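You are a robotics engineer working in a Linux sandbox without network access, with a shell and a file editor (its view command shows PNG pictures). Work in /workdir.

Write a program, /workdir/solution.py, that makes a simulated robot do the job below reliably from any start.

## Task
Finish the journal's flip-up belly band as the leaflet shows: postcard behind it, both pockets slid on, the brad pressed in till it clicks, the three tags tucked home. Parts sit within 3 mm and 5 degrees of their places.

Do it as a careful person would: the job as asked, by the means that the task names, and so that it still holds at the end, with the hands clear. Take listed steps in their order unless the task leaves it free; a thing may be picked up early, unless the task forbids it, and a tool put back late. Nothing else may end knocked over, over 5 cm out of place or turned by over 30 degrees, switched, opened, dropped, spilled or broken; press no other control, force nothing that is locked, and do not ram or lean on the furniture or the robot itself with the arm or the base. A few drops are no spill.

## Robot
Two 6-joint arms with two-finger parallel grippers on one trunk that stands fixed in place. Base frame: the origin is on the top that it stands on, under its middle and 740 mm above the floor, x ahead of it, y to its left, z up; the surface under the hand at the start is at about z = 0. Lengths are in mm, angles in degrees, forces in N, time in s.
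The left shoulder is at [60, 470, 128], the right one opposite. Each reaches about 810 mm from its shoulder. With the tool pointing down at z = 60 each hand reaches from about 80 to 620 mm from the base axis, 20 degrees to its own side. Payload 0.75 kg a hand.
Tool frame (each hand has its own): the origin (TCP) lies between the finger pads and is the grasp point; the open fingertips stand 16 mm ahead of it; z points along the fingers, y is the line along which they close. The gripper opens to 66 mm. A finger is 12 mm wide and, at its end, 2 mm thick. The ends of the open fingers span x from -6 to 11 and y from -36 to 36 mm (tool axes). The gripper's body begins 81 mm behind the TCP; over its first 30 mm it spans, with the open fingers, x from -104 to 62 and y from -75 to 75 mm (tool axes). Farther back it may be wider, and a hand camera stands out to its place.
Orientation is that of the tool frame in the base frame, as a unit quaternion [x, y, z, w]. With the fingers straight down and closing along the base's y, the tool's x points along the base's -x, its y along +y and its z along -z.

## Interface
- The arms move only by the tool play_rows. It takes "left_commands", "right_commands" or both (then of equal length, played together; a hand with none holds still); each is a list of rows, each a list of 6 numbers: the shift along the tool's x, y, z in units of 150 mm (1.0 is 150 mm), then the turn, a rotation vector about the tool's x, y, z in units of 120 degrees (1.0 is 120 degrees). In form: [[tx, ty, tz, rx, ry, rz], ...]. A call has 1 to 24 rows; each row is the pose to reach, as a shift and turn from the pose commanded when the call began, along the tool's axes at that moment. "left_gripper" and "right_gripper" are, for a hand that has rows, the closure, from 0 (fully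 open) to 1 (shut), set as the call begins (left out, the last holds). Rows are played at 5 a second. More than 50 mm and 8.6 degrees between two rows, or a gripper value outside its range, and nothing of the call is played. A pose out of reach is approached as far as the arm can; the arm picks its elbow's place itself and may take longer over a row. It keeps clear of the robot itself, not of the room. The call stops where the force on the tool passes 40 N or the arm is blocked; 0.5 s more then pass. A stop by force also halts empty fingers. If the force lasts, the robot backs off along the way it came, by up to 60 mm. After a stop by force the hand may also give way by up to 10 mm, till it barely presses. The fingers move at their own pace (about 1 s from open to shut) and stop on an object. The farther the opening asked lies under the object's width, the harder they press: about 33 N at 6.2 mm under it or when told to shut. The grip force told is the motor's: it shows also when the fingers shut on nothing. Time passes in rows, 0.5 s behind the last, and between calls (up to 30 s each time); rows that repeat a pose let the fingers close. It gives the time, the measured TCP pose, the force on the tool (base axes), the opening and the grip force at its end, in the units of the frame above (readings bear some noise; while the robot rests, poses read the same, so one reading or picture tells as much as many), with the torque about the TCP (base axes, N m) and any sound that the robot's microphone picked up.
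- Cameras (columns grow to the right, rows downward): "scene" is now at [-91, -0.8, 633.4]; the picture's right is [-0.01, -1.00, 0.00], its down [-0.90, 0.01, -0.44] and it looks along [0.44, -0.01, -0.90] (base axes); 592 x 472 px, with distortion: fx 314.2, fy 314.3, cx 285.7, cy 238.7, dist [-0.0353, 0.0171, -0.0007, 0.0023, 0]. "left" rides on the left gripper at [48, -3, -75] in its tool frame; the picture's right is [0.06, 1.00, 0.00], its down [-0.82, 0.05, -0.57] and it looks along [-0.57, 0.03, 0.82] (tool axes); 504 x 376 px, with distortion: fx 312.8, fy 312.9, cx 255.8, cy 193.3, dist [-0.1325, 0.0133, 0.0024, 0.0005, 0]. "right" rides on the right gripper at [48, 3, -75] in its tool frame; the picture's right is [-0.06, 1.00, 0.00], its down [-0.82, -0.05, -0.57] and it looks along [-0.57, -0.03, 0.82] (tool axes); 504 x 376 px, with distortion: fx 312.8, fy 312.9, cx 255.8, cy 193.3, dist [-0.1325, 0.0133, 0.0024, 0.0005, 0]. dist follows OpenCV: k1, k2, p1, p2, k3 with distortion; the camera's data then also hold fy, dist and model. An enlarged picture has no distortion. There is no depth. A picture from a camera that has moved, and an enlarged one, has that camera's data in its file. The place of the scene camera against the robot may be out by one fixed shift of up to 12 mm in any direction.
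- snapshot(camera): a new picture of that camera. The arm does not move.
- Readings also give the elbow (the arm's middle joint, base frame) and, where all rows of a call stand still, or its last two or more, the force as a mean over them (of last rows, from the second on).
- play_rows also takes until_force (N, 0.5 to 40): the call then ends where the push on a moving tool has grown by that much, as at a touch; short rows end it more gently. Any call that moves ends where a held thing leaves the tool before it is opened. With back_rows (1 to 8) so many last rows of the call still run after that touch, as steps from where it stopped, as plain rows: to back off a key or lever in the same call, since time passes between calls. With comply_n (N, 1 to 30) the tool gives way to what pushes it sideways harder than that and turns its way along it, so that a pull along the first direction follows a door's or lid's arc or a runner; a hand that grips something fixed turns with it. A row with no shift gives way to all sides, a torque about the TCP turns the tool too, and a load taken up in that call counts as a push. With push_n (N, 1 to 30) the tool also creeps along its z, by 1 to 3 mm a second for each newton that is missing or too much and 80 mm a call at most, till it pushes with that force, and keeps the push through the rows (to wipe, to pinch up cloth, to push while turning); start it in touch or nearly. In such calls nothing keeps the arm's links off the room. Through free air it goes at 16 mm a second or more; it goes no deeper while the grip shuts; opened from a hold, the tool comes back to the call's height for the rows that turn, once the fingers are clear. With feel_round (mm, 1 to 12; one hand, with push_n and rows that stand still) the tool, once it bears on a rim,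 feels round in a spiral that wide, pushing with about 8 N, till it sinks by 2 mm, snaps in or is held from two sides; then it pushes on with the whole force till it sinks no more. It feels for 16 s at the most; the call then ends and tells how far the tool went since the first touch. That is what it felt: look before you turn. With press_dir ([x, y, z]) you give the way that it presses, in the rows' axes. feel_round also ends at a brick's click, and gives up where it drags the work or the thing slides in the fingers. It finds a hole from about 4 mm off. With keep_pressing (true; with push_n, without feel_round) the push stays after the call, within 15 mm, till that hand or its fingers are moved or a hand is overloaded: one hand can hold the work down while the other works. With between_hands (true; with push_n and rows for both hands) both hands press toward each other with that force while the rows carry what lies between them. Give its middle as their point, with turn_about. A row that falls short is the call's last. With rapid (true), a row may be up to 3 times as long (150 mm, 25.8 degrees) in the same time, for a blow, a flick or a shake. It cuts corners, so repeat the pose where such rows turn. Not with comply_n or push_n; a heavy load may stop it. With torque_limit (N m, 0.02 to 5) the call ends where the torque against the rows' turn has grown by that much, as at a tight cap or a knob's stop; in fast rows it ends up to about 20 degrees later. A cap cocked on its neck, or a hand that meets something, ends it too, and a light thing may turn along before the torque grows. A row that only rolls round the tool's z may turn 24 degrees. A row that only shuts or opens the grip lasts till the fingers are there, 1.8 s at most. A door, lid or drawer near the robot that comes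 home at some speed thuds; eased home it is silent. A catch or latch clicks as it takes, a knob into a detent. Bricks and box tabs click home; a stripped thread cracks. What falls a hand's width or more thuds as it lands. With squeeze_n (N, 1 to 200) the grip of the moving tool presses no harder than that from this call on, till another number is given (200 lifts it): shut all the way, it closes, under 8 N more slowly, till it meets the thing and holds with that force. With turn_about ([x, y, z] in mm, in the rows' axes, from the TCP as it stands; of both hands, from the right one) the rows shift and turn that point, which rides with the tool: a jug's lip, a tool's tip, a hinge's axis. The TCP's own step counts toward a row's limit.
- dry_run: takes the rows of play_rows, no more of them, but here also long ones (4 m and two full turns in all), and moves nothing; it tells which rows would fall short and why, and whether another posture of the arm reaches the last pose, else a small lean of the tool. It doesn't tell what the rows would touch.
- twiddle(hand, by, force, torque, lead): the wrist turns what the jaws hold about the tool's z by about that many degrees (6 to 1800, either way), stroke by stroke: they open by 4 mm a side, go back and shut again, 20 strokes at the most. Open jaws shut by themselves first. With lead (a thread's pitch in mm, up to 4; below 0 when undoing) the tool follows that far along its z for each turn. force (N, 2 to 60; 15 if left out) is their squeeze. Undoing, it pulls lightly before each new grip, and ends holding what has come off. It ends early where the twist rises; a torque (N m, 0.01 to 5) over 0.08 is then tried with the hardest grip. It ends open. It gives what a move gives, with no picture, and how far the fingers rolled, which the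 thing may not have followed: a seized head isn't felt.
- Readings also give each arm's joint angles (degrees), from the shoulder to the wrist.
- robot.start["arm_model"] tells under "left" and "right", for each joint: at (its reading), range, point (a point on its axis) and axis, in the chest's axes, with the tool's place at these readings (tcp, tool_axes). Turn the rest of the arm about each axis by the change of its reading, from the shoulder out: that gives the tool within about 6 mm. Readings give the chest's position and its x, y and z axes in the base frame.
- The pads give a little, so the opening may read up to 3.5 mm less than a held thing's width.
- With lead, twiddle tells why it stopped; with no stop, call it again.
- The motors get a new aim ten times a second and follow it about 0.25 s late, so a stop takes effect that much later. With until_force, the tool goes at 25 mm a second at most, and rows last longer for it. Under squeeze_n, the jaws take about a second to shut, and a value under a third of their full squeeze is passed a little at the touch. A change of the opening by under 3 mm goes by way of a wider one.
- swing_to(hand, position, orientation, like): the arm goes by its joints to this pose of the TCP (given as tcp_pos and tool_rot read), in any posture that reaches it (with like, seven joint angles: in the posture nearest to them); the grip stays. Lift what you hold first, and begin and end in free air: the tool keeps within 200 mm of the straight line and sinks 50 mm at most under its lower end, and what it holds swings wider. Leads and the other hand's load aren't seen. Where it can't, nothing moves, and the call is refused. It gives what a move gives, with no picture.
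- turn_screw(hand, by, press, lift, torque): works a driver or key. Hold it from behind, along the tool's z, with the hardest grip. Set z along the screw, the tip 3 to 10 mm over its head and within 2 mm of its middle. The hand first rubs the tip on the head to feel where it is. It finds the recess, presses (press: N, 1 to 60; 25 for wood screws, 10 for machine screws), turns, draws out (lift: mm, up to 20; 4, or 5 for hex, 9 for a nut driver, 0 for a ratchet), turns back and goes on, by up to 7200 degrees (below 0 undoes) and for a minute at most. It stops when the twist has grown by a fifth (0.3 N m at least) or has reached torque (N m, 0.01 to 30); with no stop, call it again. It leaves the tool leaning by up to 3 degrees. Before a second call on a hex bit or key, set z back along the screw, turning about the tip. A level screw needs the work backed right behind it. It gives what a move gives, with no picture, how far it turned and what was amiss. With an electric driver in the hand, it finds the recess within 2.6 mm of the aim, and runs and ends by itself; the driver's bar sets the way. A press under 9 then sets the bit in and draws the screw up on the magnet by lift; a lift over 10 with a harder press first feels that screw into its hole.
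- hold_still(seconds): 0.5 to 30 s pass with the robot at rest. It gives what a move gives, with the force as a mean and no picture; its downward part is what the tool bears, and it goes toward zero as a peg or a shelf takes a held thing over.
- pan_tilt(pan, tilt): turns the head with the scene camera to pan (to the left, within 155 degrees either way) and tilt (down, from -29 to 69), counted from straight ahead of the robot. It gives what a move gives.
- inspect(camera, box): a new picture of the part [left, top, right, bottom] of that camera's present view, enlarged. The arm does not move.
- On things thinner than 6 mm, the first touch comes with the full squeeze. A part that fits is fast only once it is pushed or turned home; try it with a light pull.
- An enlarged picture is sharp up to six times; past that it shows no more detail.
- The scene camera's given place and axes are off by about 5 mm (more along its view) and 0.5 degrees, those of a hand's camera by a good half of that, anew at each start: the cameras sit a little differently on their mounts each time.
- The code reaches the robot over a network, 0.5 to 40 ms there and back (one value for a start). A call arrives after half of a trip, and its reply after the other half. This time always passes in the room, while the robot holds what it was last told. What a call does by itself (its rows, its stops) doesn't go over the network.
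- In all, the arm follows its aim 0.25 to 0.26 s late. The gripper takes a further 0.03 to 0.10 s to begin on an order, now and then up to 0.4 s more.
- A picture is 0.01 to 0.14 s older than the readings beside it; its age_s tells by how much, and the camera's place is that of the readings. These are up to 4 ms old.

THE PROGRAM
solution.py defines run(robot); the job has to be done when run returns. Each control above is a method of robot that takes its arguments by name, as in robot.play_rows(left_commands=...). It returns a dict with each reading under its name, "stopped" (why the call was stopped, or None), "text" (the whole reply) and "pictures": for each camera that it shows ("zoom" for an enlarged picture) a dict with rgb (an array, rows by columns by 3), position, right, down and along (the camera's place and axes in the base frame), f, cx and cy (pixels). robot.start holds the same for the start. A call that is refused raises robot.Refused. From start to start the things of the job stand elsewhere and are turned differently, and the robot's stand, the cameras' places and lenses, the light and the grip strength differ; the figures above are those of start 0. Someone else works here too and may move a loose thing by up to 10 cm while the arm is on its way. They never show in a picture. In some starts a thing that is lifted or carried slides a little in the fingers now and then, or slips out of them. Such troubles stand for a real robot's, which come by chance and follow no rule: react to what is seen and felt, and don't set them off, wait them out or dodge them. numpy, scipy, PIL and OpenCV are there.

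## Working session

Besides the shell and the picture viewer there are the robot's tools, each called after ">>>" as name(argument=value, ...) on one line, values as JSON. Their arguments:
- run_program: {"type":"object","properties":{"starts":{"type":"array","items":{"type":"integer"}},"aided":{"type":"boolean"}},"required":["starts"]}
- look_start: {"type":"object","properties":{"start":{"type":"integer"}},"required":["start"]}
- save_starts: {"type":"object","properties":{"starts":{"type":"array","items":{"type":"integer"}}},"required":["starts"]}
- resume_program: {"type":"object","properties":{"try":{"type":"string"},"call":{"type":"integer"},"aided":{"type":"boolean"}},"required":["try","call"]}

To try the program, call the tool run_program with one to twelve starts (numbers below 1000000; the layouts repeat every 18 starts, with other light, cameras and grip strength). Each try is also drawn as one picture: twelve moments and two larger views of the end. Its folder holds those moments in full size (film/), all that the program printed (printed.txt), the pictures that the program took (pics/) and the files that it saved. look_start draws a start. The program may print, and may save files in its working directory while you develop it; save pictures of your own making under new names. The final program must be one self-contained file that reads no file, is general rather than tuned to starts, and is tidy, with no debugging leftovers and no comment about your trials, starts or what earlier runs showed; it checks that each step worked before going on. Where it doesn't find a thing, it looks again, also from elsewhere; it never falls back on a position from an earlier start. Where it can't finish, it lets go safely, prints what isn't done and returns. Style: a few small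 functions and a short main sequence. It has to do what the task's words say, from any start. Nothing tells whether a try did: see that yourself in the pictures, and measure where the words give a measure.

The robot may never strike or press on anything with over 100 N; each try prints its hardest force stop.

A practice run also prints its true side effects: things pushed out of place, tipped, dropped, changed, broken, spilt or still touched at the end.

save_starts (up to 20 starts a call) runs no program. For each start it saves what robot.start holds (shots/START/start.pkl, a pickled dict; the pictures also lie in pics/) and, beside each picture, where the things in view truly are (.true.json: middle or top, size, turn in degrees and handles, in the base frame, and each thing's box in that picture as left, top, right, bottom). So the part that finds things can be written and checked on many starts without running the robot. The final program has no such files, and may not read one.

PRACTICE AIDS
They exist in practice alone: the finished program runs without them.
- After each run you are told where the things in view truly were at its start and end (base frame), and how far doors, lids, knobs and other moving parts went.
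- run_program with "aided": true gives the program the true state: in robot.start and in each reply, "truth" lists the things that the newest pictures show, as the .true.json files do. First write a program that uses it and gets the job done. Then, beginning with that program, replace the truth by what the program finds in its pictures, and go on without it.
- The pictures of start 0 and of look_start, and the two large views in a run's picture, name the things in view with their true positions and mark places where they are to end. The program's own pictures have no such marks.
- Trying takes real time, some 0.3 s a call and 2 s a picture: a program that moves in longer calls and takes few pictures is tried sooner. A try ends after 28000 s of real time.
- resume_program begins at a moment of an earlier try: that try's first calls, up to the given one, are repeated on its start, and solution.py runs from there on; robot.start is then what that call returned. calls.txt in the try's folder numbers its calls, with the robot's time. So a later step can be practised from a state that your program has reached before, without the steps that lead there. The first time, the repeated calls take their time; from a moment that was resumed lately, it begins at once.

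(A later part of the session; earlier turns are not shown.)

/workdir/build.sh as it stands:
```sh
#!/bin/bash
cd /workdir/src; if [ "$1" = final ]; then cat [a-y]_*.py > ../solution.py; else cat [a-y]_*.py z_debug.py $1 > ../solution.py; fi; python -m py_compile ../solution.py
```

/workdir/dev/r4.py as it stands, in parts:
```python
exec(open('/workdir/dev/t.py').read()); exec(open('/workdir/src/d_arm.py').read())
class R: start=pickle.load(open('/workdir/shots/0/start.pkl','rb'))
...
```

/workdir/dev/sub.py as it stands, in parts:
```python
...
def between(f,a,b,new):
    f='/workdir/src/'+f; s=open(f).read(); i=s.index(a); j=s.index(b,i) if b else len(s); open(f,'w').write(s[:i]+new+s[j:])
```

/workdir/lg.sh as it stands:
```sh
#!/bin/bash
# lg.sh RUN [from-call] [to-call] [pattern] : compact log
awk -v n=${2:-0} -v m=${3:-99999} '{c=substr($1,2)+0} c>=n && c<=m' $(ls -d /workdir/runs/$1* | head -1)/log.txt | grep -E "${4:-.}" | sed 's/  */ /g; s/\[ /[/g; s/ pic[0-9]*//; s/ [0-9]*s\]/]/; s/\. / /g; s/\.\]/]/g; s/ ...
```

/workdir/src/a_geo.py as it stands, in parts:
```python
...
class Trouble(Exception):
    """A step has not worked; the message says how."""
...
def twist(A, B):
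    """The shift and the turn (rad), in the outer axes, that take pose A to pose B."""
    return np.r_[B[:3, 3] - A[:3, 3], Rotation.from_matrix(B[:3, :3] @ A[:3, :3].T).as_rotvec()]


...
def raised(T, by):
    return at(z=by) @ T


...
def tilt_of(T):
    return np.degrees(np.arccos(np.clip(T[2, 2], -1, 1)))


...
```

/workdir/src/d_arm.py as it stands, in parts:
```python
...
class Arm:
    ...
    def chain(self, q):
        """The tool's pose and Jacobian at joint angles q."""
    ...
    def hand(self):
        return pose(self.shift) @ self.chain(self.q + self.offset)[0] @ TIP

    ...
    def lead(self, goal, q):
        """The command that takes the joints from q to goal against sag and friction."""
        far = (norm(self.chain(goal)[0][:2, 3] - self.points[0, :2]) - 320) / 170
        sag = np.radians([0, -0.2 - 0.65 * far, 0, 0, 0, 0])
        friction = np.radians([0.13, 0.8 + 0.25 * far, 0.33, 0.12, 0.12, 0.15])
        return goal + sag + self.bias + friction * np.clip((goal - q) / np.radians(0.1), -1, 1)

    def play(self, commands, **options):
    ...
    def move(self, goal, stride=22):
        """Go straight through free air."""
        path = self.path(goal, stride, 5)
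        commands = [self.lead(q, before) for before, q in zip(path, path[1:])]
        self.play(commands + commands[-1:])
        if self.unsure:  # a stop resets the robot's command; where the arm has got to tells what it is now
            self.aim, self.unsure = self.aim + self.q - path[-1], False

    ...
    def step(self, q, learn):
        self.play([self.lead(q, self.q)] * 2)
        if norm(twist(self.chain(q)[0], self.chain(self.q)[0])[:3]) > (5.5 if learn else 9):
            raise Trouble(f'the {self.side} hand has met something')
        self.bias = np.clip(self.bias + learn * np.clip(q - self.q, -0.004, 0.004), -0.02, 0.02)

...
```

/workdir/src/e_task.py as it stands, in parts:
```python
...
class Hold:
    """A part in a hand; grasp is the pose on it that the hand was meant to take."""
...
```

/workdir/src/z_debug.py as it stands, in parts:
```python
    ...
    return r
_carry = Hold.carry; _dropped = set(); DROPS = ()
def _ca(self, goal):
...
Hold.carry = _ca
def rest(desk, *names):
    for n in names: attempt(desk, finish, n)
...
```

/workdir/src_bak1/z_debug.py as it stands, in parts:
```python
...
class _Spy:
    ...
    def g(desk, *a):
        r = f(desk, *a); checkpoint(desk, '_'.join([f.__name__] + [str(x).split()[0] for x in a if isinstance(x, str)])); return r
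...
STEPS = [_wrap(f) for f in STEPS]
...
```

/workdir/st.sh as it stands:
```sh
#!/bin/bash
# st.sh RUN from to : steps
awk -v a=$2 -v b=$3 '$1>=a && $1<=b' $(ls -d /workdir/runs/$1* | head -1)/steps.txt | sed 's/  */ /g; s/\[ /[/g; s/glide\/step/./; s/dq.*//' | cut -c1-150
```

```bash
cd /workdir; ./lg.sh 045 0 466 | cut -c1-110 | head -24; ./st.sh 045 0 478 | cut -c1-120 | head -40; sed -n '428,436p' runs/041_start16/calls.txt | cut -c1-80; wc -l runs/041_start16/calls.txt
```

```text
[435] fit0 look_for board sup 1.00 at [269.1 -223 -2.1 -87 0.1 0.1] d [-0.9 1.5 -2.1 0.1 -0.1 1 ]
[437] fit1 look_for journal sup 0.95 at [272.3 150.9 0.3 -111.8 0 0 ] d [-6.8 4 0.3 0 -0 -1.8]
[444] true open journal [243.0, 85.0, 14.0] -111.0 0 [0.0, 28.0]
[444] true fern postcard [223.0, 28.0, 27.0] -112.0 0 [22.0, 33.0]
[444] true rose pocket [272.0, 9.0, 29.0] -111.0 0 [24.0, 34.0]
[444] true blue pocket [84.0, -20.0, 6.0] 96.0 179 [0.0, 12.0]
[444] true belly band [220.0, 29.0, 28.0] -0.0
[445] fit2 look_for journal sup 0.93 at [249 83.9 0.1 -111.6 0 0 ] d [-7 -1.8 0.1 0 -0 0.2]
[452] true open journal [249.0, 81.0, 14.0] -112.0 0 [0.0, 28.0]
[452] true fern postcard [228.0, 25.0, 27.0] -112.0 0 [22.0, 33.0]
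[452] true rose pocket [278.0, 6.0, 29.0] -112.0 0 [24.0, 34.0]
[452] true blue pocket [87.0, -21.0, 6.0] 92.0 179 [0.0, 12.0]
[452] true belly band [226.0, 26.0, 28.0] -0.0
[453] fit3 look_for journal sup 0.93 at [255 80.7 0.1 -111.8 0 0 ] d [-2.1 -3.2 0.1 0 -0 -0.2]
[455] fit4 look_for board sup 1.00 at [269.1 -223 -2.1 -87 0.1 0.1] d [0 -0 -2.1 0.1 -0.1 0 ]
[457] fit5 look_for dotted tag sup 0.85 at [250.6 -267 14.8 95.9 -0.3 0 ] d [0.1 -0 -0.1 0.1 0 0 ]
438 l hop/move at [321.8 278.2 98.8 -111.5 -0.5 -0.3] w 66.2 g 0 F [-3.5 3.2 -0.6]
439 l hop/move at [324.1 275.5 16.2 -111.8 -0.7 -0. ] w 66.2 g 0 F [1.7 -1.8 1.8]
440 l make_room/move at [295.7 197.6 18.7 -111.5 -0.1 0.4] w 66.2 g 0 F [-0.3 11.6 9.6]
441 l make_room/move at [299.8 204.1 19.3 -111.6 -0.6 0.6] w 66.2 g 0 F [3.4 -4.6 -1. ]
442 l park/move at [300.3 203.2 74.8 -111.8 -0.7 0.6] w 66.2 g 0 F [0. 0.2 -3.2]
443 l park/move at [190.1 400.3 247.8 -30.4 0.1 -0.9] w 66.2 g 0 F [0.8 -0.3 -1.8]
446 l hop/move at [120.2 134.8 100.5 -21.7 -0.3 0.2] w 66.2 g 0 F [-1. 4.8 0. ]
447 l hop/move at [121.8 132.4 14. -21.5 -0.4 0.1] w 66.2 g 0 F [-0.2 -1.7 2.4]
448 l make_room/move at [141.6 124.7 15.6 -21.7 -0. 0.1] w 66.2 g 0 F [-5.2 7. 2.5]
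449 l make_room/move at [134.3 125.7 17. -21.6 -0.5 0.1] w 66.2 g 0 F [1.7 -3.6 -1. ]
450 l park/move at [135. 123.8 74.5 -21.6 -0.9 0.1] w 66.2 g 0 F [-0.2 1.4 -2.8]
451 l park/move at [189.4 401.1 248.4 -30.2 -0.2 -0.9] w 66.2 g 0 F [0.1 0.1 -2.4]
459 r hop/move at [180.6 -286.4 73.9 -15.1 -34.9 -0.4] w 66.1 g 0 F [1. -3.4 0.7]
460 r hop/move at [182.1 -285.2 56. -15.3 -35.2 0. ] w 66.1 g 0 F [-1.2 0.7 1.6]
463 r hop/move at [175.9 -276.8 74.4 -15.9 -35.2 -0.2] w 66.1 g 0 F [0.2 0. -2.5]
465 r hop/move at [225.5 -323.4 77.4 105. -35.8 -1.1] w 66.1 g 0 F [-3.9 0. -0.9]
466 r hop/move at [225.8 -324. 58.2 105.2 -35.9 -1. ] w 66.1 g 0 F [-0.3 1. 0.6]
469 r hop/move at [219.7 -313.4 77.1 104.6 -36.5 -1.9] w 66.1 g 0 F [0.3 0.1 -3.4]
470 r hop/move at [235.8 -277.6 75.5 44.8 31.3 0.8] w 66.1 g 0 F [-2.4 -2.7 -1.1]
471 r hop/move at [235.7 -276.8 59.8 44.6 31.4 0.6] w 66.1 g 0 F [0.1 0.5 2.2]
473 r take/move at [223.8 -287. 33. 44.3 30.5 -0. ] w 66.1 g 0 F [0.5 0.9 1.5]
475 r take/grip at [223.7 -287.6 31.8 44.2 30.7 -0.2] w 28.0 g 0 F [-0.7 -0.4 1.2]
476 r . at [217.9 -280.4 31.1 44.1 30.4 0.3] w 28.0 g 0 F [1.4 0.7 -0.1] err [-7. 11.5 1.3] 
477 r clear_hands/grip at [217.9 -279.5 30.6 44.1 30.1 0.3] w 66.2 g 0 F [2.1 1.9 -0.9]
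478 r park/move at [210.5 -266.8 73.8 43.4 29.7 0.8] w 66.2 g 0 F [0.8 -0.2 -2.8]
428 437.0 s inspect
429 437.1 s inspect
430 442.6 s play_rows
431 442.6 s inspect
432 442.6 s inspect
433 448.0 s play_rows
434 448.0 s inspect
435 448.1 s inspect
436 448.2 s inspect
560 runs/041_start16/calls.txt
```

View /workdir/runs/045_start16/film.png

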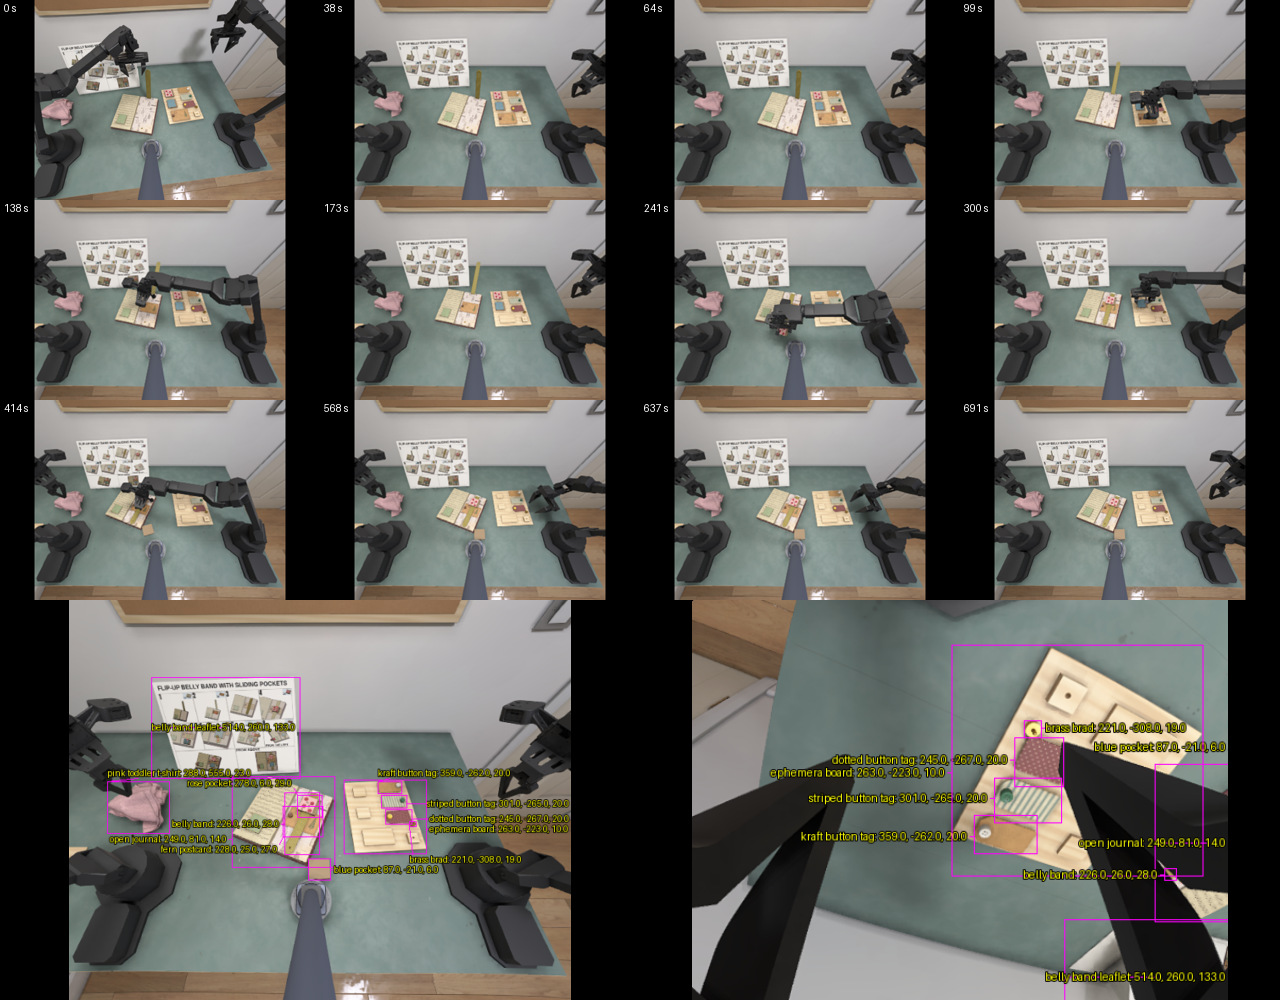

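```bash
cd /workdir; cat > /tmp/e.py <<'E'
import sys,re; sys.path.insert(0,'dev'); from sub import *
sub('d_arm.py',("""        if norm(twist(self.chain(q)[0], self.chain(self.q)[0])[:3]) > (5.5 if learn else 9):
""","""        miss = norm(twist(self.chain(q)[0], self.chain(self.q)[0])[:3])
        if miss > (5.5 if learn else 9):
            self.unsure = miss > 12
"""))
between('z_debug.py','_carry = Hold.carry','def rest(','''_carry = Hold.carry; DROPS = []
def _ca(self, goal):
    if self.name in DROPS and tilt_of(goal) < 45 and norm((goal - self.pose)[:2, 3]) > 60:
        DROPS.remove(self.name); arm = self.arm
        def hop(g, height=75, stride=22):
            del arm.hop
            height = max(height, g[2, 3]); arm.move(raised(arm.hand, max(0, height - arm.hand[2, 3])))
            path = arm.path(raised(g, height - g[2, 3]), stride, 5); c = [arm.lead(q, b) for b, q in zip(path, path[1:])]
            k = np.random.default_rng(int(abs(arm.hand[0, 3]) * 1000)).uniform(0.05, 0.9); i = max(1, int(k * len(c)))
            arm.play(c[:i]); arm.play(c[i:i + 3], **{arm.side + '_gripper': 0})
            raise Trouble(f'DROP {self.name} at {k:.2f}')
        arm.hop = hop
    _carry(self, goal)
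Hold.carry = _ca
''')
E
python /tmp/e.py && cat > src/x2.py <<'E'

DROPS = ['postcard', 'rose pocket', 'blue pocket', 'brad', 'kraft tag', 'striped tag', 'dotted tag']
E
cat > src/x3.py <<'E'

DROPS = ['brad'] * 3; STEPS = ['postcard', 'band', 'brad']
E
./build.sh x3.py && echo ok
```

```text
ok
```

```bash
cd /workdir; wc -l src/*.py; cat build.sh; cat x3.py; cat src/a_geo.py src/b_vis.py
```

```text
   66 src/a_geo.py
  190 src/b_vis.py
  111 src/c_shapes.py
  167 src/d_arm.py
  398 src/e_task.py
  317 src/f_steps.py
    2 src/x1.py
    2 src/x2.py
    2 src/x3.py
  142 src/z_debug.py
 1397 total
#!/bin/bash
cd /workdir/src; if [ "$1" = final ]; then cat [a-y]_*.py > ../solution.py; else cat [a-y]_*.py z_debug.py $1 > ../solution.py; fi; python -m py_compile ../solution.py
import contextlib
import copy
import itertools
import re

import cv2
import numpy as np
from numpy.linalg import inv, norm
from scipy.optimize import least_squares
from scipy.spatial.transform import Rotation


class Trouble(Exception):
    """A step has not worked; the message says how."""


# ---------------------------------------------------------------- poses (4 x 4, mm)

def pose(p=(0, 0, 0), R=np.eye(3)):
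    T = np.eye(4)
    T[:3, :3], T[:3, 3] = R, p
    return T


def rot(vector):
    return Rotation.from_rotvec(vector).as_matrix()


def at(x=0, y=0, z=0, yaw=0, pitch=0, roll=0):
    return pose((x, y, z), Rotation.from_euler('ZYX', [yaw, pitch, roll], degrees=True).as_matrix())


def apply(T, points):
    return np.asarray(points) @ T[:3, :3].T + T[:3, 3]


def twist(A, B):
    """The shift and the turn (rad), in the outer axes, that take pose A to pose B."""
    return np.r_[B[:3, 3] - A[:3, 3], Rotation.from_matrix(B[:3, :3] @ A[:3, :3].T).as_rotvec()]


def moved(T, by):
    return pose(T[:3, 3] + by[:3], rot(by[3:]) @ T[:3, :3])


def raised(T, by):
    return at(z=by) @ T


def spun(T, heading):
    """A pose spun about its own z axis till its y axis lies square to a heading (degrees)."""
    x = np.cross(at(yaw=heading)[:3, 1], T[:3, 2])
    return pose(T[:3, 3], np.c_[x / norm(x), np.cross(T[:3, 2], x / norm(x)), T[:3, 2]])


def yaw_of(T):
    return np.degrees(np.arctan2(T[1, 0], T[0, 0]))


def tilt_of(T):
    return np.degrees(np.arccos(np.clip(T[2, 2], -1, 1)))


def spread(xy, z, tilt, yaw):
    """Covariance of a pose from its standard deviations in mm and degrees."""
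    return np.diag(np.r_[xy, xy, z, np.radians([tilt, tilt, yaw])] ** 2)


# ---------------------------------------------------------------- seeing

class Camera:
    """One of the robot's cameras."""

    def __init__(self, robot, name):
        self.robot, self.name, self.lens = robot, name, robot.start['pictures'][name]

    def picture(self, place, points, margin):
        """An enlarged picture of these points and a margin (mm) round them, the camera being at place."""
        d = apply(inv(place), np.atleast_2d(points))
        d[:, 2] = np.maximum(d[:, 2], 30)
        rays = np.clip(d[:, :2] / d[:, 2:], -1, 1)
        pixels = self.lens['f'] * rays * (1 + self.lens['dist'][0] * (rays ** 2).sum(1, keepdims=True))
        size = np.array(self.lens['rgb'].shape[1::-1])
        pad = self.lens['f'] * margin / np.median(d[:, 2])
        low, high = (np.clip(p + [self.lens['cx'], self.lens['cy']], 0, size)
                     for p in (pixels.min(0) - pad, pixels.max(0) + pad))
        half = size / 2 * np.clip(((high - low) / size).max(), 1 / 6, 1)
        middle = np.clip((low + high) / 2, half, size - half)
        reply = self.robot.inspect(camera=self.name, box=np.r_[middle - half, middle + half].tolist())
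        return Picture(reply['pictures']['zoom'], place)


def camera_place(data):
    return pose(data['position'], Rotation.from_matrix(np.c_[data['right'], data['down'], data['along']]).as_matrix())


class Picture:
    """An undistorted picture, kept as log colours so that light and colour cast cancel at edges."""

    def __init__(self, data, camera):
        self.log = np.log(cv2.GaussianBlur(data['rgb'].astype(np.float32), (0, 0), 0.6) + 12)
        self.f, self.centre, self.camera = data['f'], np.array([data['cx'], data['cy']]), camera

    def pixels(self, points):
        d = apply(inv(self.camera), points)
        return self.centre + self.f * d[..., :2] / np.maximum(d[..., 2:], 1)

    def sample(self, pixels):
        flat = pixels.reshape(len(pixels), -1, 2).astype(np.float32)
        colours = cv2.remap(self.log, flat, None, cv2.INTER_LINEAR, borderValue=(np.nan,) * 3)
        return colours.reshape(*pixels.shape[:-1], 3)

    def plan(self, T, cell, n):
        """The xy plane of a pose as seen square on, in n by n cells of so many mm."""
        x, y = np.meshgrid(*[(np.arange(3 * n) - 3 * n // 2) * cell / 3] * 2)
        fine = self.sample(self.pixels(apply(T, np.dstack([x, y, 0 * x]))))
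        return cv2.resize(fine, (n, n), interpolation=cv2.INTER_AREA)

    def without(self, *bodies):
        """The same picture with the convex hulls of these sets of points blanked."""
        other = copy.copy(self)
        other.log = self.log.copy()
        for points in bodies:
            hull = cv2.convexHull(np.int32(np.clip(self.pixels(points), -9999, 9999)))
            cv2.fillConvexPoly(other.log, hull, (np.nan,) * 3)
            cv2.polylines(other.log, [hull], True, (np.nan,) * 3, 4)
        return other


def silhouette(shape, T, eye):
    """The ends of a shape's edge pieces as seen from eye: the lower edge where a side face shows."""
    a, b, up = apply(T, shape[:, :3]), apply(T, shape[:, 3:6]), T[:3, 2]
    facing = (np.cross(b - a, up) * (eye - a)).sum(1) > 0
    drop = np.outer((facing == (up @ (eye - T[:3, 3]) > 0)) * shape[:, 6], up)
    return a - drop, b - drop


def search(picture, shape, T, reach, turn):
    """Slide and turn a shape in its plane, by up to reach (mm) and turn (degrees); best pose and score."""
    size = norm(shape[:, :2], axis=1).max()
    cell, top, eye = max(size / 20, reach / 200), T[2, 3] + np.median(shape[:, 2]), picture.camera[:3, 3]
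    shifts, margin = int(reach / cell) + 1, int((size + 20) / cell)
    plan, slopes = picture.plan(at(*T[:2, 3], top), cell, 2 * (shifts + margin) + 1), {}
    for key in set(map(tuple, shape[:, 7:])):
        gy, gx = np.nan_to_num(np.gradient(cv2.GaussianBlur(plan @ np.float32(key), (3, 3), 0.5)))
        slopes[key] = np.array([gx, gy]) / (np.hypot(gx, gy) + 0.04)
    best, pieces = (-1, T), shape[::len(shape) // 70 + 1]
    for yaw in np.arange(-turn, turn + 1, 4):
        U = moved(T, np.r_[0, 0, 0, 0, 0, np.radians(yaw)])
        a, b = (eye + (p - eye) * (top - eye[2]) / (p[:, 2:] - eye[2]) for p in silhouette(pieces, U, eye))
        cells = np.clip(np.round(((a + b) / 2 - T[:3, 3]) / cell), -margin, margin).astype(int) + margin
        along = np.float32((b - a) / norm(b - a, axis=1, keepdims=True))
        score = 0
        for (i, j, _), (dx, dy, _), key in zip(cells, along, pieces[:, 7:]):
            gx, gy = slopes[tuple(key)][:, j:j + 2 * shifts + 1, i:i + 2 * shifts + 1]
            score = score + dx * gy - dy * gx
        j, i = np.unravel_index(score.argmax(), score.shape)
        if score[j, i] / len(pieces) > best[0]:
            best = score[j, i] / len(pieces), at((i - shifts) * cell, (j - shifts) * cell) @ U
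    return best[::-1]


def spot(picture, key, T, reach):
    """Slide a pose in its plane, by up to reach (mm), onto the small patch that stands out most in a colour key."""
    cells = int(reach / 1.5) + 5
    strength = picture.plan(T, 1.5, 2 * cells + 1) @ np.float32(key)
    small, large = (cv2.getStructuringElement(cv2.MORPH_ELLIPSE, (n, n)) for n in (7, 15))
    patches = cv2.blur(cv2.erode(np.nan_to_num(strength, nan=-9), small), (3, 3))
    patches -= cv2.morphologyEx(np.nan_to_num(strength, nan=9), cv2.MORPH_OPEN, large)
    j, i = np.unravel_index(patches.argmax(), patches.shape)
    return T @ at((i - cells) * 1.5, (j - cells) * 1.5)


def find_edges(picture, shape, T, reach):
    """For each edge piece in view: its middle, the plane through the camera in which the picture
    shows its edge (normal and offset), how clear that edge is, and the size of a pixel there."""
    eye, axes = picture.camera[:3, 3], picture.camera[:3, :3]
    shape = shape(apply(inv(T), eye)) if callable(shape) else shape
    a, b = silhouette(shape, T, eye)
    pa, pb = picture.pixels(a), picture.pixels(b)
    shown = np.isfinite(picture.sample(np.stack([pa, pb], axis=1))).all((1, 2))
    if not shown.any():
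        return np.zeros((0, 9))
    middle, pa, pb, key = (a + b)[shown] / 2, pa[shown], pb[shown], shape[shown, 7:]
    out = (pb - pa)[:, ::-1] * [-1, 1] / norm(pb - pa, axis=1, keepdims=True)
    out *= np.sign(T[:3, 2] @ (eye - T[:3, 3]))
    pixel = (middle - eye) @ axes[:, 2] / picture.f
    radius = np.clip(reach / pixel, 1.5, 60)
    k = np.arange(-radius.max() - 2, radius.max() + 2, 0.5)
    strip = pa[:, None] + np.linspace(0, 1, 7)[:, None] * (pb - pa)[:, None]
    profile = np.median(picture.sample(strip[:, :, None] + k[:, None] * out[:, None, None]), axis=1)
    step, k = np.nan_to_num(profile[:, :-4] - profile[:, 4:]), k[2:-2]
    strength = np.maximum((step * key[:, None]).sum(2), 0)
    near = np.maximum(1 - 0.6 * (k / radius[:, None]) ** 2, 0) * (abs(k) <= radius[:, None])
    peaks = (strength[:, 1:-1] >= np.maximum(strength[:, :-2], strength[:, 2:])) * (strength * near)[:, 1:-1]
    i = peaks.argmax(1) + 1
    left, peak, right = (strength[np.arange(len(i)), i + d] for d in (-1, 0, 1))
    offset = k[i] + 0.25 * np.clip((right - left) / (2 * peak - left - right + 1e-6), -1, 1)
    found = (pa + pb) / 2 + offset[:, None] * out - picture.centre
    normal = np.c_[out, -(found * out).sum(1) / picture.f] @ axes.T
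    return np.c_[middle, normal, normal @ eye, np.clip(peaks.max(1) / 0.06, 0, 1) ** 2, pixel]


def fit(pictures, shape, T, doubt, reach):
    """Fit a shape's pose to the edges in pictures, from pose T with covariance doubt.
    Returns the pose and its support: the share of the edges in view that bear it out."""
    start, firmness = T, inv(doubt)
    for r in np.geomspace(reach, min(reach, 0.5), 5):
        edges = np.vstack([find_edges(p, shape, T, r) for p in pictures])
        if len(edges) < 6:
            return start, 0
        points, normal, offset, clear, pixel = apply(inv(T), edges[:, :3]), edges[:, 3:6], *edges[:, 6:].T
        noise = np.hypot(0.08, 0.4 * pixel)
        for slack in np.geomspace(0.7, 0.25, 5) * r:
            arms = points @ T[:3, :3].T
            miss = offset - ((arms + T[:3, 3]) * normal).sum(1)
            J = np.c_[normal, np.cross(arms, normal)]
            width = np.hypot(slack, 2 * noise)
            weight = clear / (1 + (miss / width) ** 2) ** 2 / (0.5 * width) ** 2
            information = firmness + J.T @ (weight[:, None] * J)
            T = moved(T, np.linalg.solve(information, J.T @ (weight * miss) + firmness @ twist(T, start)))
    return T, np.mean(clear * (abs(miss) < width))


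def refit(picture, shape, T, doubt, reach, enough=0.7):
    """Fit a shape's pose, and again with more freedom while its support is poor."""
    best = T, 0
    for loose in (1, 2.5, 5):
        found, support = fit([picture], shape, T, doubt * loose ** 2, reach * loose ** 0.8)
        if loose > 1:
            found, support = fit([picture], shape, found, doubt * loose, 2)
        if support > best[1] + 0.1:
            best = found, support
        if best[1] > enough:
            break
    return best


# How a flat part may lie, on its stand, the page, another part or the table: height, tilt and way of the tilt.
LIES = [(z, 0, 0) for z in (15, 22, 30, 0)] + [(z, tilt, way) for z, tilt, step in (
    (9, 10, 90), (19, 10, 90), (29, 10, 90), (14, 28, 45), (28, 28, 90)) for way in range(0, 360, step)]


def locate(picture, shape, T):
    """Fit a flat part that shows about where T does, however it lies."""
    eye, best = picture.camera[:3, 3], (T, 0)
    for z, tilt, way in LIES:
        middle = eye + (T[:3, 3] - eye) * (z - eye[2]) / (T[2, 3] - eye[2])
        guess, _ = search(picture, shape, at(*middle, yaw_of(T) + way, tilt) @ at(yaw=-way), 16, 16)
        guess, _ = fit([picture], shape, guess, spread(4, 0.5 + tilt / 8, 0.3 + tilt / 4, 3), 4)
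        found, support = fit([picture], shape, guess, spread(2, 1, 1 + tilt / 8, 2), 2)
        if support > best[1] + 0.04:
            best = found, support
        if best[1] > 0.78:
            break
    return bestcat: x3.py: No such file or directory
```

```bash
cd /workdir; cat src/c_shapes.py src/d_arm.py
```

```text
# ---------------------------------------------------------------- the things' outlines

# Colour keys: weights of log red, green and blue that are higher on a thing than around it.
YELLOW, MAGENTA, BLUE, GREEN = (.5, .5, -1), (.5, -1.2, .7), (-1, 0, 1), (-1, 1, 0)
KRAFT, PALE, BRIGHT, DARK = (.4, .3, -1), (-.2, -.1, .7), (.15, .15, .15), (-.15, -.15, -.15)
BRASS, CREAM, WINE = (.15, .3, -.8), (-1.2, 1.2, .5), (.5, -1.3, .6)


def outline(corners, top, thickness, key, step=4):
    """Edge pieces of a counter-clockwise polygon; each row: both ends, the thickness, the colour key."""
    rows = []
    for a, b in zip(corners, np.roll(corners, -1, axis=0)):
        cuts = np.linspace(a, b, int(norm(b - a) / step) + 2)
        rows += [np.r_[p, top, q, top, thickness, key] for p, q in zip(cuts, cuts[1:])]
    return np.array(rows)


def box(x0, x1, y0, y1):
    return np.array([(x0, y0), (x1, y0), (x1, y1), (x0, y1)])


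def circle(x, y, radius, n=20):
    angles = np.linspace(0, 2 * np.pi, n, endpoint=False)
    return np.c_[np.cos(angles), np.sin(angles)] * radius * (1 + 3.3 / n ** 2) + (x, y)


def mirrored(half):
    return np.array(half + [(x, -y, *z) for x, y, *z in half[::-1]], float)


def placed(shape, T):
    return np.c_[apply(T, shape[:, :3]), apply(T, shape[:, 3:6]), shape[:, 6:]]


def card(corners, key, button_x, button_key, thickness=1.6):
    return np.vstack([outline(corners, 1.6, thickness, key), outline(circle(button_x, 0, 7.4), 10.6, 9, button_key)])


def pocket(key):
    body, lip = outline(box(-29, 19, -28, 28), 10, 10, KRAFT), outline(box(19, 29, -28, 28), 5.8, 5.8, KRAFT)
    walls = np.vstack([body, lip])
    return np.vstack([outline(box(-28.5, 18.5, -27.5, 27.5), 10, 0, key, 3),
                      walls[(walls[:, 0] != 19) | (walls[:, 3] != 19)]])


def fingertips(half_opening):
    """The outline of both fingertips in the hand's frame, as the hand's camera sees them."""
    one = np.array([(-6.9, 5.8, 10), (-4.9, 1.6, 0), (-4.9, -0.2, 0), (5.1, -0.2, 0), (7.9, 0.6, 10)])
    rows = []
    for corners in (one + (0, half_opening, 0), ((one + (0, half_opening, 0)) * (1, -1, 1))[::-1]):
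        for a, b in zip(corners, corners[1:]):
            cuts = np.linspace(a, b, 5)
            rows += [np.r_[p, q, 0, DARK] for p, q in zip(cuts, cuts[1:])]
    return np.array(rows)


def rings(*sizes):
    return np.array([(x, y, z) for radius, z in sizes for x, y in circle(0, 0, radius, 24)])


# The brad's frame: the middle of its head, z away from the pin.
HEAD, PIN = rings((7.94, -4), (7.94, 4), (5, 7)), rings((1.2, -14), (2, -13), (2, -10), (2, -7), (2, -4))


def brad(eye):
    """The brad's outline as seen from a point in its own frame."""
    across = np.linalg.svd(eye[None])[2][1:]
    across[0] *= np.sign(np.cross(*across) @ eye * eye[2])

    def flat(points):
        return np.float32(points @ across.T / (1 - points @ eye / (eye @ eye))[..., None])
    rows = []
    for part, other in ((HEAD, PIN), (PIN, HEAD)):
        corners, cover = part[cv2.convexHull(flat(part), returnPoints=False).ravel()], cv2.convexHull(flat(other))
        for a, b in zip(corners, np.roll(corners, -1, axis=0)):
            cuts = np.linspace(a, b, int(norm(b - a) / 2.5) + 2)
            rows += [np.r_[p, q, 0, BRASS] for p, q in zip(cuts, cuts[1:]) if norm(flat(p) - flat(q)) > 0.6
                     and cv2.pointPolygonTest(cover, flat((p + q) / 2).tolist(), False) < 0]
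    return np.array(rows)


def body(shape, T):
    """Points whose hull is about the space that a shape takes up."""
    if shape is brad:
        return apply(T, np.vstack([HEAD, PIN]))
    return apply(T, np.vstack([shape[:, :3], shape[:, :3] - shape[:, 6:7] * (0, 0, 1)]))


FINGER = np.array([[(-5, 0, 0), (5, 0, 0), (-5, 2, 0), (-20, 33, 75), (26, 5, 75), (26, 60, 60)],
                   [(-22, 3, 60), (-23.5, 20, 60), (-23.5, 60, 60), (-20, 33, 75), (26, 5, 75), (26, 60, 60)]])
GRIPPER = mirrored([(104, 22, 104), (116, 22, 127), (30, 75, 100), (-30, 75, 100), (-50, 8, 85), (-59, 8, 95)])
TAG = mirrored([(37.85, 11.4), (27.9, 21.35), (-34.9, 21.35), (-37.85, 18.4)])
SHAPES = {
    'postcard': card(box(-52, 52, -35, 35), YELLOW, -42, DARK),
    'rose pocket': pocket(MAGENTA),
    'blue pocket': pocket(BLUE),
    'kraft tag': card(TAG, YELLOW, 28, PALE),
    'striped tag': card(TAG * 0.995, CREAM, 28, (-.9, .6, 0), 0),
    'dotted tag': card(TAG, WINE, 28, YELLOW),
    'brad': brad,
    'board': outline(box(-105, 105, -125, 125), 8, 0, BRIGHT, 8),
    'journal': np.vstack([outline(box(3.55, 116.5, -114, 114), 22, 0, PALE, 6),
                          outline(box(-116.5, -3.55, -114, 114), 22, 0, BRIGHT, 6),
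                          outline(box(-89.8, -42.8, -87.5, -32.5), 26.2, 0, GREEN)]),
}
GREEN_POCKET = at(-71.3, -60, 16.2, 180)
SHAPES['green pocket'] = placed(SHAPES['journal'], inv(GREEN_POCKET))
LID = np.c_[box(-29, 19, -28, 28), [10] * 4]
BAND = placed(outline(mirrored([(112, 6), (100.5, 13.8), (-106, 13.8)]), 28.3, 1.6, YELLOW), at(60, yaw=-90))


# ---------------------------------------------------------------- an arm

# The hand's frame in the tool's: between the fingertips, z up the fingers, the camera on its -x side.
TIP = pose((3.6, 0, 16), np.diag([-1., 1, -1]))
JOINTS = [0, 1, 3, 4, 5, 6]


class Arm:
    """An arm with its hand camera. Its soft joints are led through their friction and steered by the
    readings; the readings' own errors (offset, shift) and the camera's place (eye) are calibrated."""

    def __init__(self, robot, side, sounds):
        self.robot, self.side, self.sounds, self.camera = robot, side, sounds, Camera(robot, side)
        self.sign = 1 if side == 'right' else -1
        model, chest = robot.start['arm_model'][side], np.array(robot.start['chest position'])
        self.zero, self.range = np.radians(model['at'])[JOINTS], np.radians(model['range'])[JOINTS]
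        self.points, self.axes = np.array(model['point'])[JOINTS] + chest, np.array(model['axis'])[JOINTS]
        self.home = pose(model['tcp'] + chest, Rotation.from_matrix(np.transpose(model['tool_axes'])).as_matrix())
        self.offset, self.shift, self.bias = np.zeros(6), np.zeros(3), np.zeros(6)
        self.read(robot.start)
        self.aim, self.unsure = self.q, False
        self.eye = inv(self.chain(self.q)[0] @ TIP) @ camera_place(robot.start['pictures'][side])

    def chain(self, q):
        """The tool's pose and Jacobian at joint angles q."""
        T, axes, points = np.eye(4), [], []
        for axis, point, angle in zip(self.axes, self.points, q - self.zero):
            axes.append(T[:3, :3] @ axis)
            points.append(apply(T, point))
            R = rot(axis / norm(axis) * angle)
            T = T @ pose(point - R @ point, R)
        T = T @ self.home
        return T, np.vstack([np.cross(axes, T[:3, 3] - points).T, np.transpose(axes)])

    def read(self, reply):
        q = np.radians(reply[self.side + '_joint angles'])[JOINTS]
        T, J = self.chain(q)
        miss = reply[self.side + '_tcp_pos'] - T[:3, 3]
        self.q = q + J[:3].T @ np.linalg.solve(J[:3] @ J[:3].T + 2e4 * np.eye(3), miss)
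        self.opening, self.grasp = reply[self.side + '_grip_width'], reply[self.side + '_grip_force']
        self.sounds += re.findall('snap|click|pop', str(reply.get('heard')))

    @property
    def hand(self):
        return pose(self.shift) @ self.chain(self.q + self.offset)[0] @ TIP

    def angles(self, hand, q=None):
        """The joint readings at which the hand has this pose, or None if it is out of reach."""
        goal = pose(-self.shift) @ hand @ inv(TIP)
        if q is None:
            roll = (self.bearing(goal) - yaw_of(hand) + 180) % 360 - 180
            q = np.radians([self.sign * self.bearing(goal), 17, 92, 0, 69, self.sign * roll])
        for _ in range(40):
            T, J = self.chain(q + self.offset)
            change = np.linalg.solve(J, twist(T, goal))
            q = q + change / max(1, abs(change).max() / 0.3)
            if abs(change).max() < 1e-6:
                inside = (q > self.range[:, 0] + 0.04).all() and (q < self.range[:, 1] - 0.04).all()
                return q if inside and q[2] > np.radians(22) else None
        return None

    def reaches(self, *hands):
        """Whether the arm takes all these hand poses with ease."""
        return all(q is not None and q[2] > np.radians(42) and q[4] > np.radians(14) and abs(q[5]) < np.radians(160)
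                   for q in map(self.angles, hands))

    def bearing(self, T):
        return np.degrees(np.arctan2(*(T[:2, 3] - self.points[0, :2])[::-1]))

    def lead(self, goal, q):
        """The command that takes the joints from q to goal against sag and friction."""
        far = (norm(self.chain(goal)[0][:2, 3] - self.points[0, :2]) - 320) / 170
        sag = np.radians([0, -0.2 - 0.65 * far, 0, 0, 0, 0])
        friction = np.radians([0.13, 0.8 + 0.25 * far, 0.33, 0.12, 0.12, 0.15])
        return goal + sag + self.bias + friction * np.clip((goal - q) / np.radians(0.1), -1, 1)

    def play(self, commands, **options):
        for first in range(0, len(commands), 24):
            start = inv(self.chain(self.aim)[0])
            rows = [twist(np.eye(4), start @ self.chain(q)[0]) / np.repeat([150, np.radians(120)], 3)
                    for q in commands[first:first + 24]]
            try:
                reply = self.robot.play_rows(**{self.side + '_commands': np.array(rows).tolist()}, **options)
            except self.robot.Refused as refusal:
                raise Trouble(f'the {self.side} arm refused a move: {refusal}')
            self.read(reply)
            self.aim = commands[first:first + 24][-1]
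            if reply['stopped'] or 'out of reach' in reply['text']:
                self.aim, self.unsure = self.q, True
                raise Trouble(f"the {self.side} arm was stopped ({reply['stopped'] or 'out of reach'})")
        return reply

    def path(self, goal, stride, turn, swing=None):
        """Joint angles along the straight way to a hand pose. Where the shortest turn is beyond the wrist,
        the hand turns as it would if each joint went evenly through its swing."""
        start, path = self.hand, [self.q]
        way = twist(start, goal)
        n = int(max(norm(way[:3]) / stride, np.degrees(norm(way[3:] if swing is None else 1.2 * swing)) / turn)) + 1
        for i in range(1, n + 1):
            hand = moved(start, way * i / n)
            if swing is not None:
                hand[:3, :3] = (self.chain(self.q + self.offset + swing * i / n)[0] @ TIP)[:3, :3]
            path.append(self.angles(hand, path[-1]))
            if swing is None and (path[-1] is None or path[-1][4] < 0.1):
                end = self.angles(goal)
                if end is not None and end[4] > 0.1:
                    return self.path(goal, stride, turn, end - self.q)
            if path[-1] is None:
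                raise Trouble(f'the {self.side} hand cannot reach {goal[:3, 3].round()}')
        return path

    def move(self, goal, stride=22):
        """Go straight through free air."""
        path = self.path(goal, stride, 5)
        commands = [self.lead(q, before) for before, q in zip(path, path[1:])]
        self.play(commands + commands[-1:])
        if self.unsure:  # a stop resets the robot's command; where the arm has got to tells what it is now
            self.aim, self.unsure = self.aim + self.q - path[-1], False

    def hop(self, goal, height=75, stride=22):
        """Rise to a height, cross over and come down to goal."""
        if norm(twist(self.hand, goal) * [1, 1, 1, 99, 99, 99]) < 6:
            return
        height = max(height, goal[2, 3])
        if self.hand[2, 3] < height - 5:
            self.move(raised(self.hand, height - self.hand[2, 3]))
        self.move(raised(goal, height - goal[2, 3]), stride)
        if height > goal[2, 3] + 1:
            self.move(goal)

    def step(self, q, learn):
        self.play([self.lead(q, self.q)] * 2)
        miss = norm(twist(self.chain(q)[0], self.chain(self.q)[0])[:3])
        if miss > (5.5 if learn else 9):
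            self.unsure = miss > 12
            raise Trouble(f'the {self.side} hand has met something')
        self.bias = np.clip(self.bias + learn * np.clip(q - self.q, -0.004, 0.004), -0.02, 0.02)

    def glide(self, goal, within=0.5, stride=5, patience=6, learn=0.4):
        """Go straight in short steps, then settle till the hand is within so many mm."""
        path = self.path(goal, stride, 2)
        for q in path[1:]:
            self.step(q, learn)
        for _ in range(patience):
            if norm(twist(self.hand, goal) * [0.7, 0.7, 1, 30, 30, 30]) < within:
                break
            self.step(path[-1], learn)

    def lean(self, goal, within=0.7, stride=5, patience=0):
        """Glide towards a pose that may lie in a contact; the soft joints keep the push light."""
        self.glide(goal, within, stride, patience, learn=0)

    def grip(self, opening, squeeze=200):
        """Set the opening (mm); 0 shuts the fingers with that squeeze (N)."""
        for _ in range(6):
            before = self.opening
            self.play([self.aim] * 2, squeeze_n=squeeze, **{self.side + '_gripper': 1 - opening / 66})
            if abs(self.opening - opening) < 1 or self.grasp > min(squeeze, 20) / 2 and before - self.opening < 1:
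                break

    def picture(self, points, margin):
        """A picture of these points from the hand's camera, with the fingers blanked."""
        hand, finger = self.hand, FINGER + (0, self.opening / 2, 0)
        picture = self.camera.picture(hand @ self.eye, points, margin)
        return picture.without(*apply(hand, finger), *apply(hand, finger * (1, -1, 1)))
```

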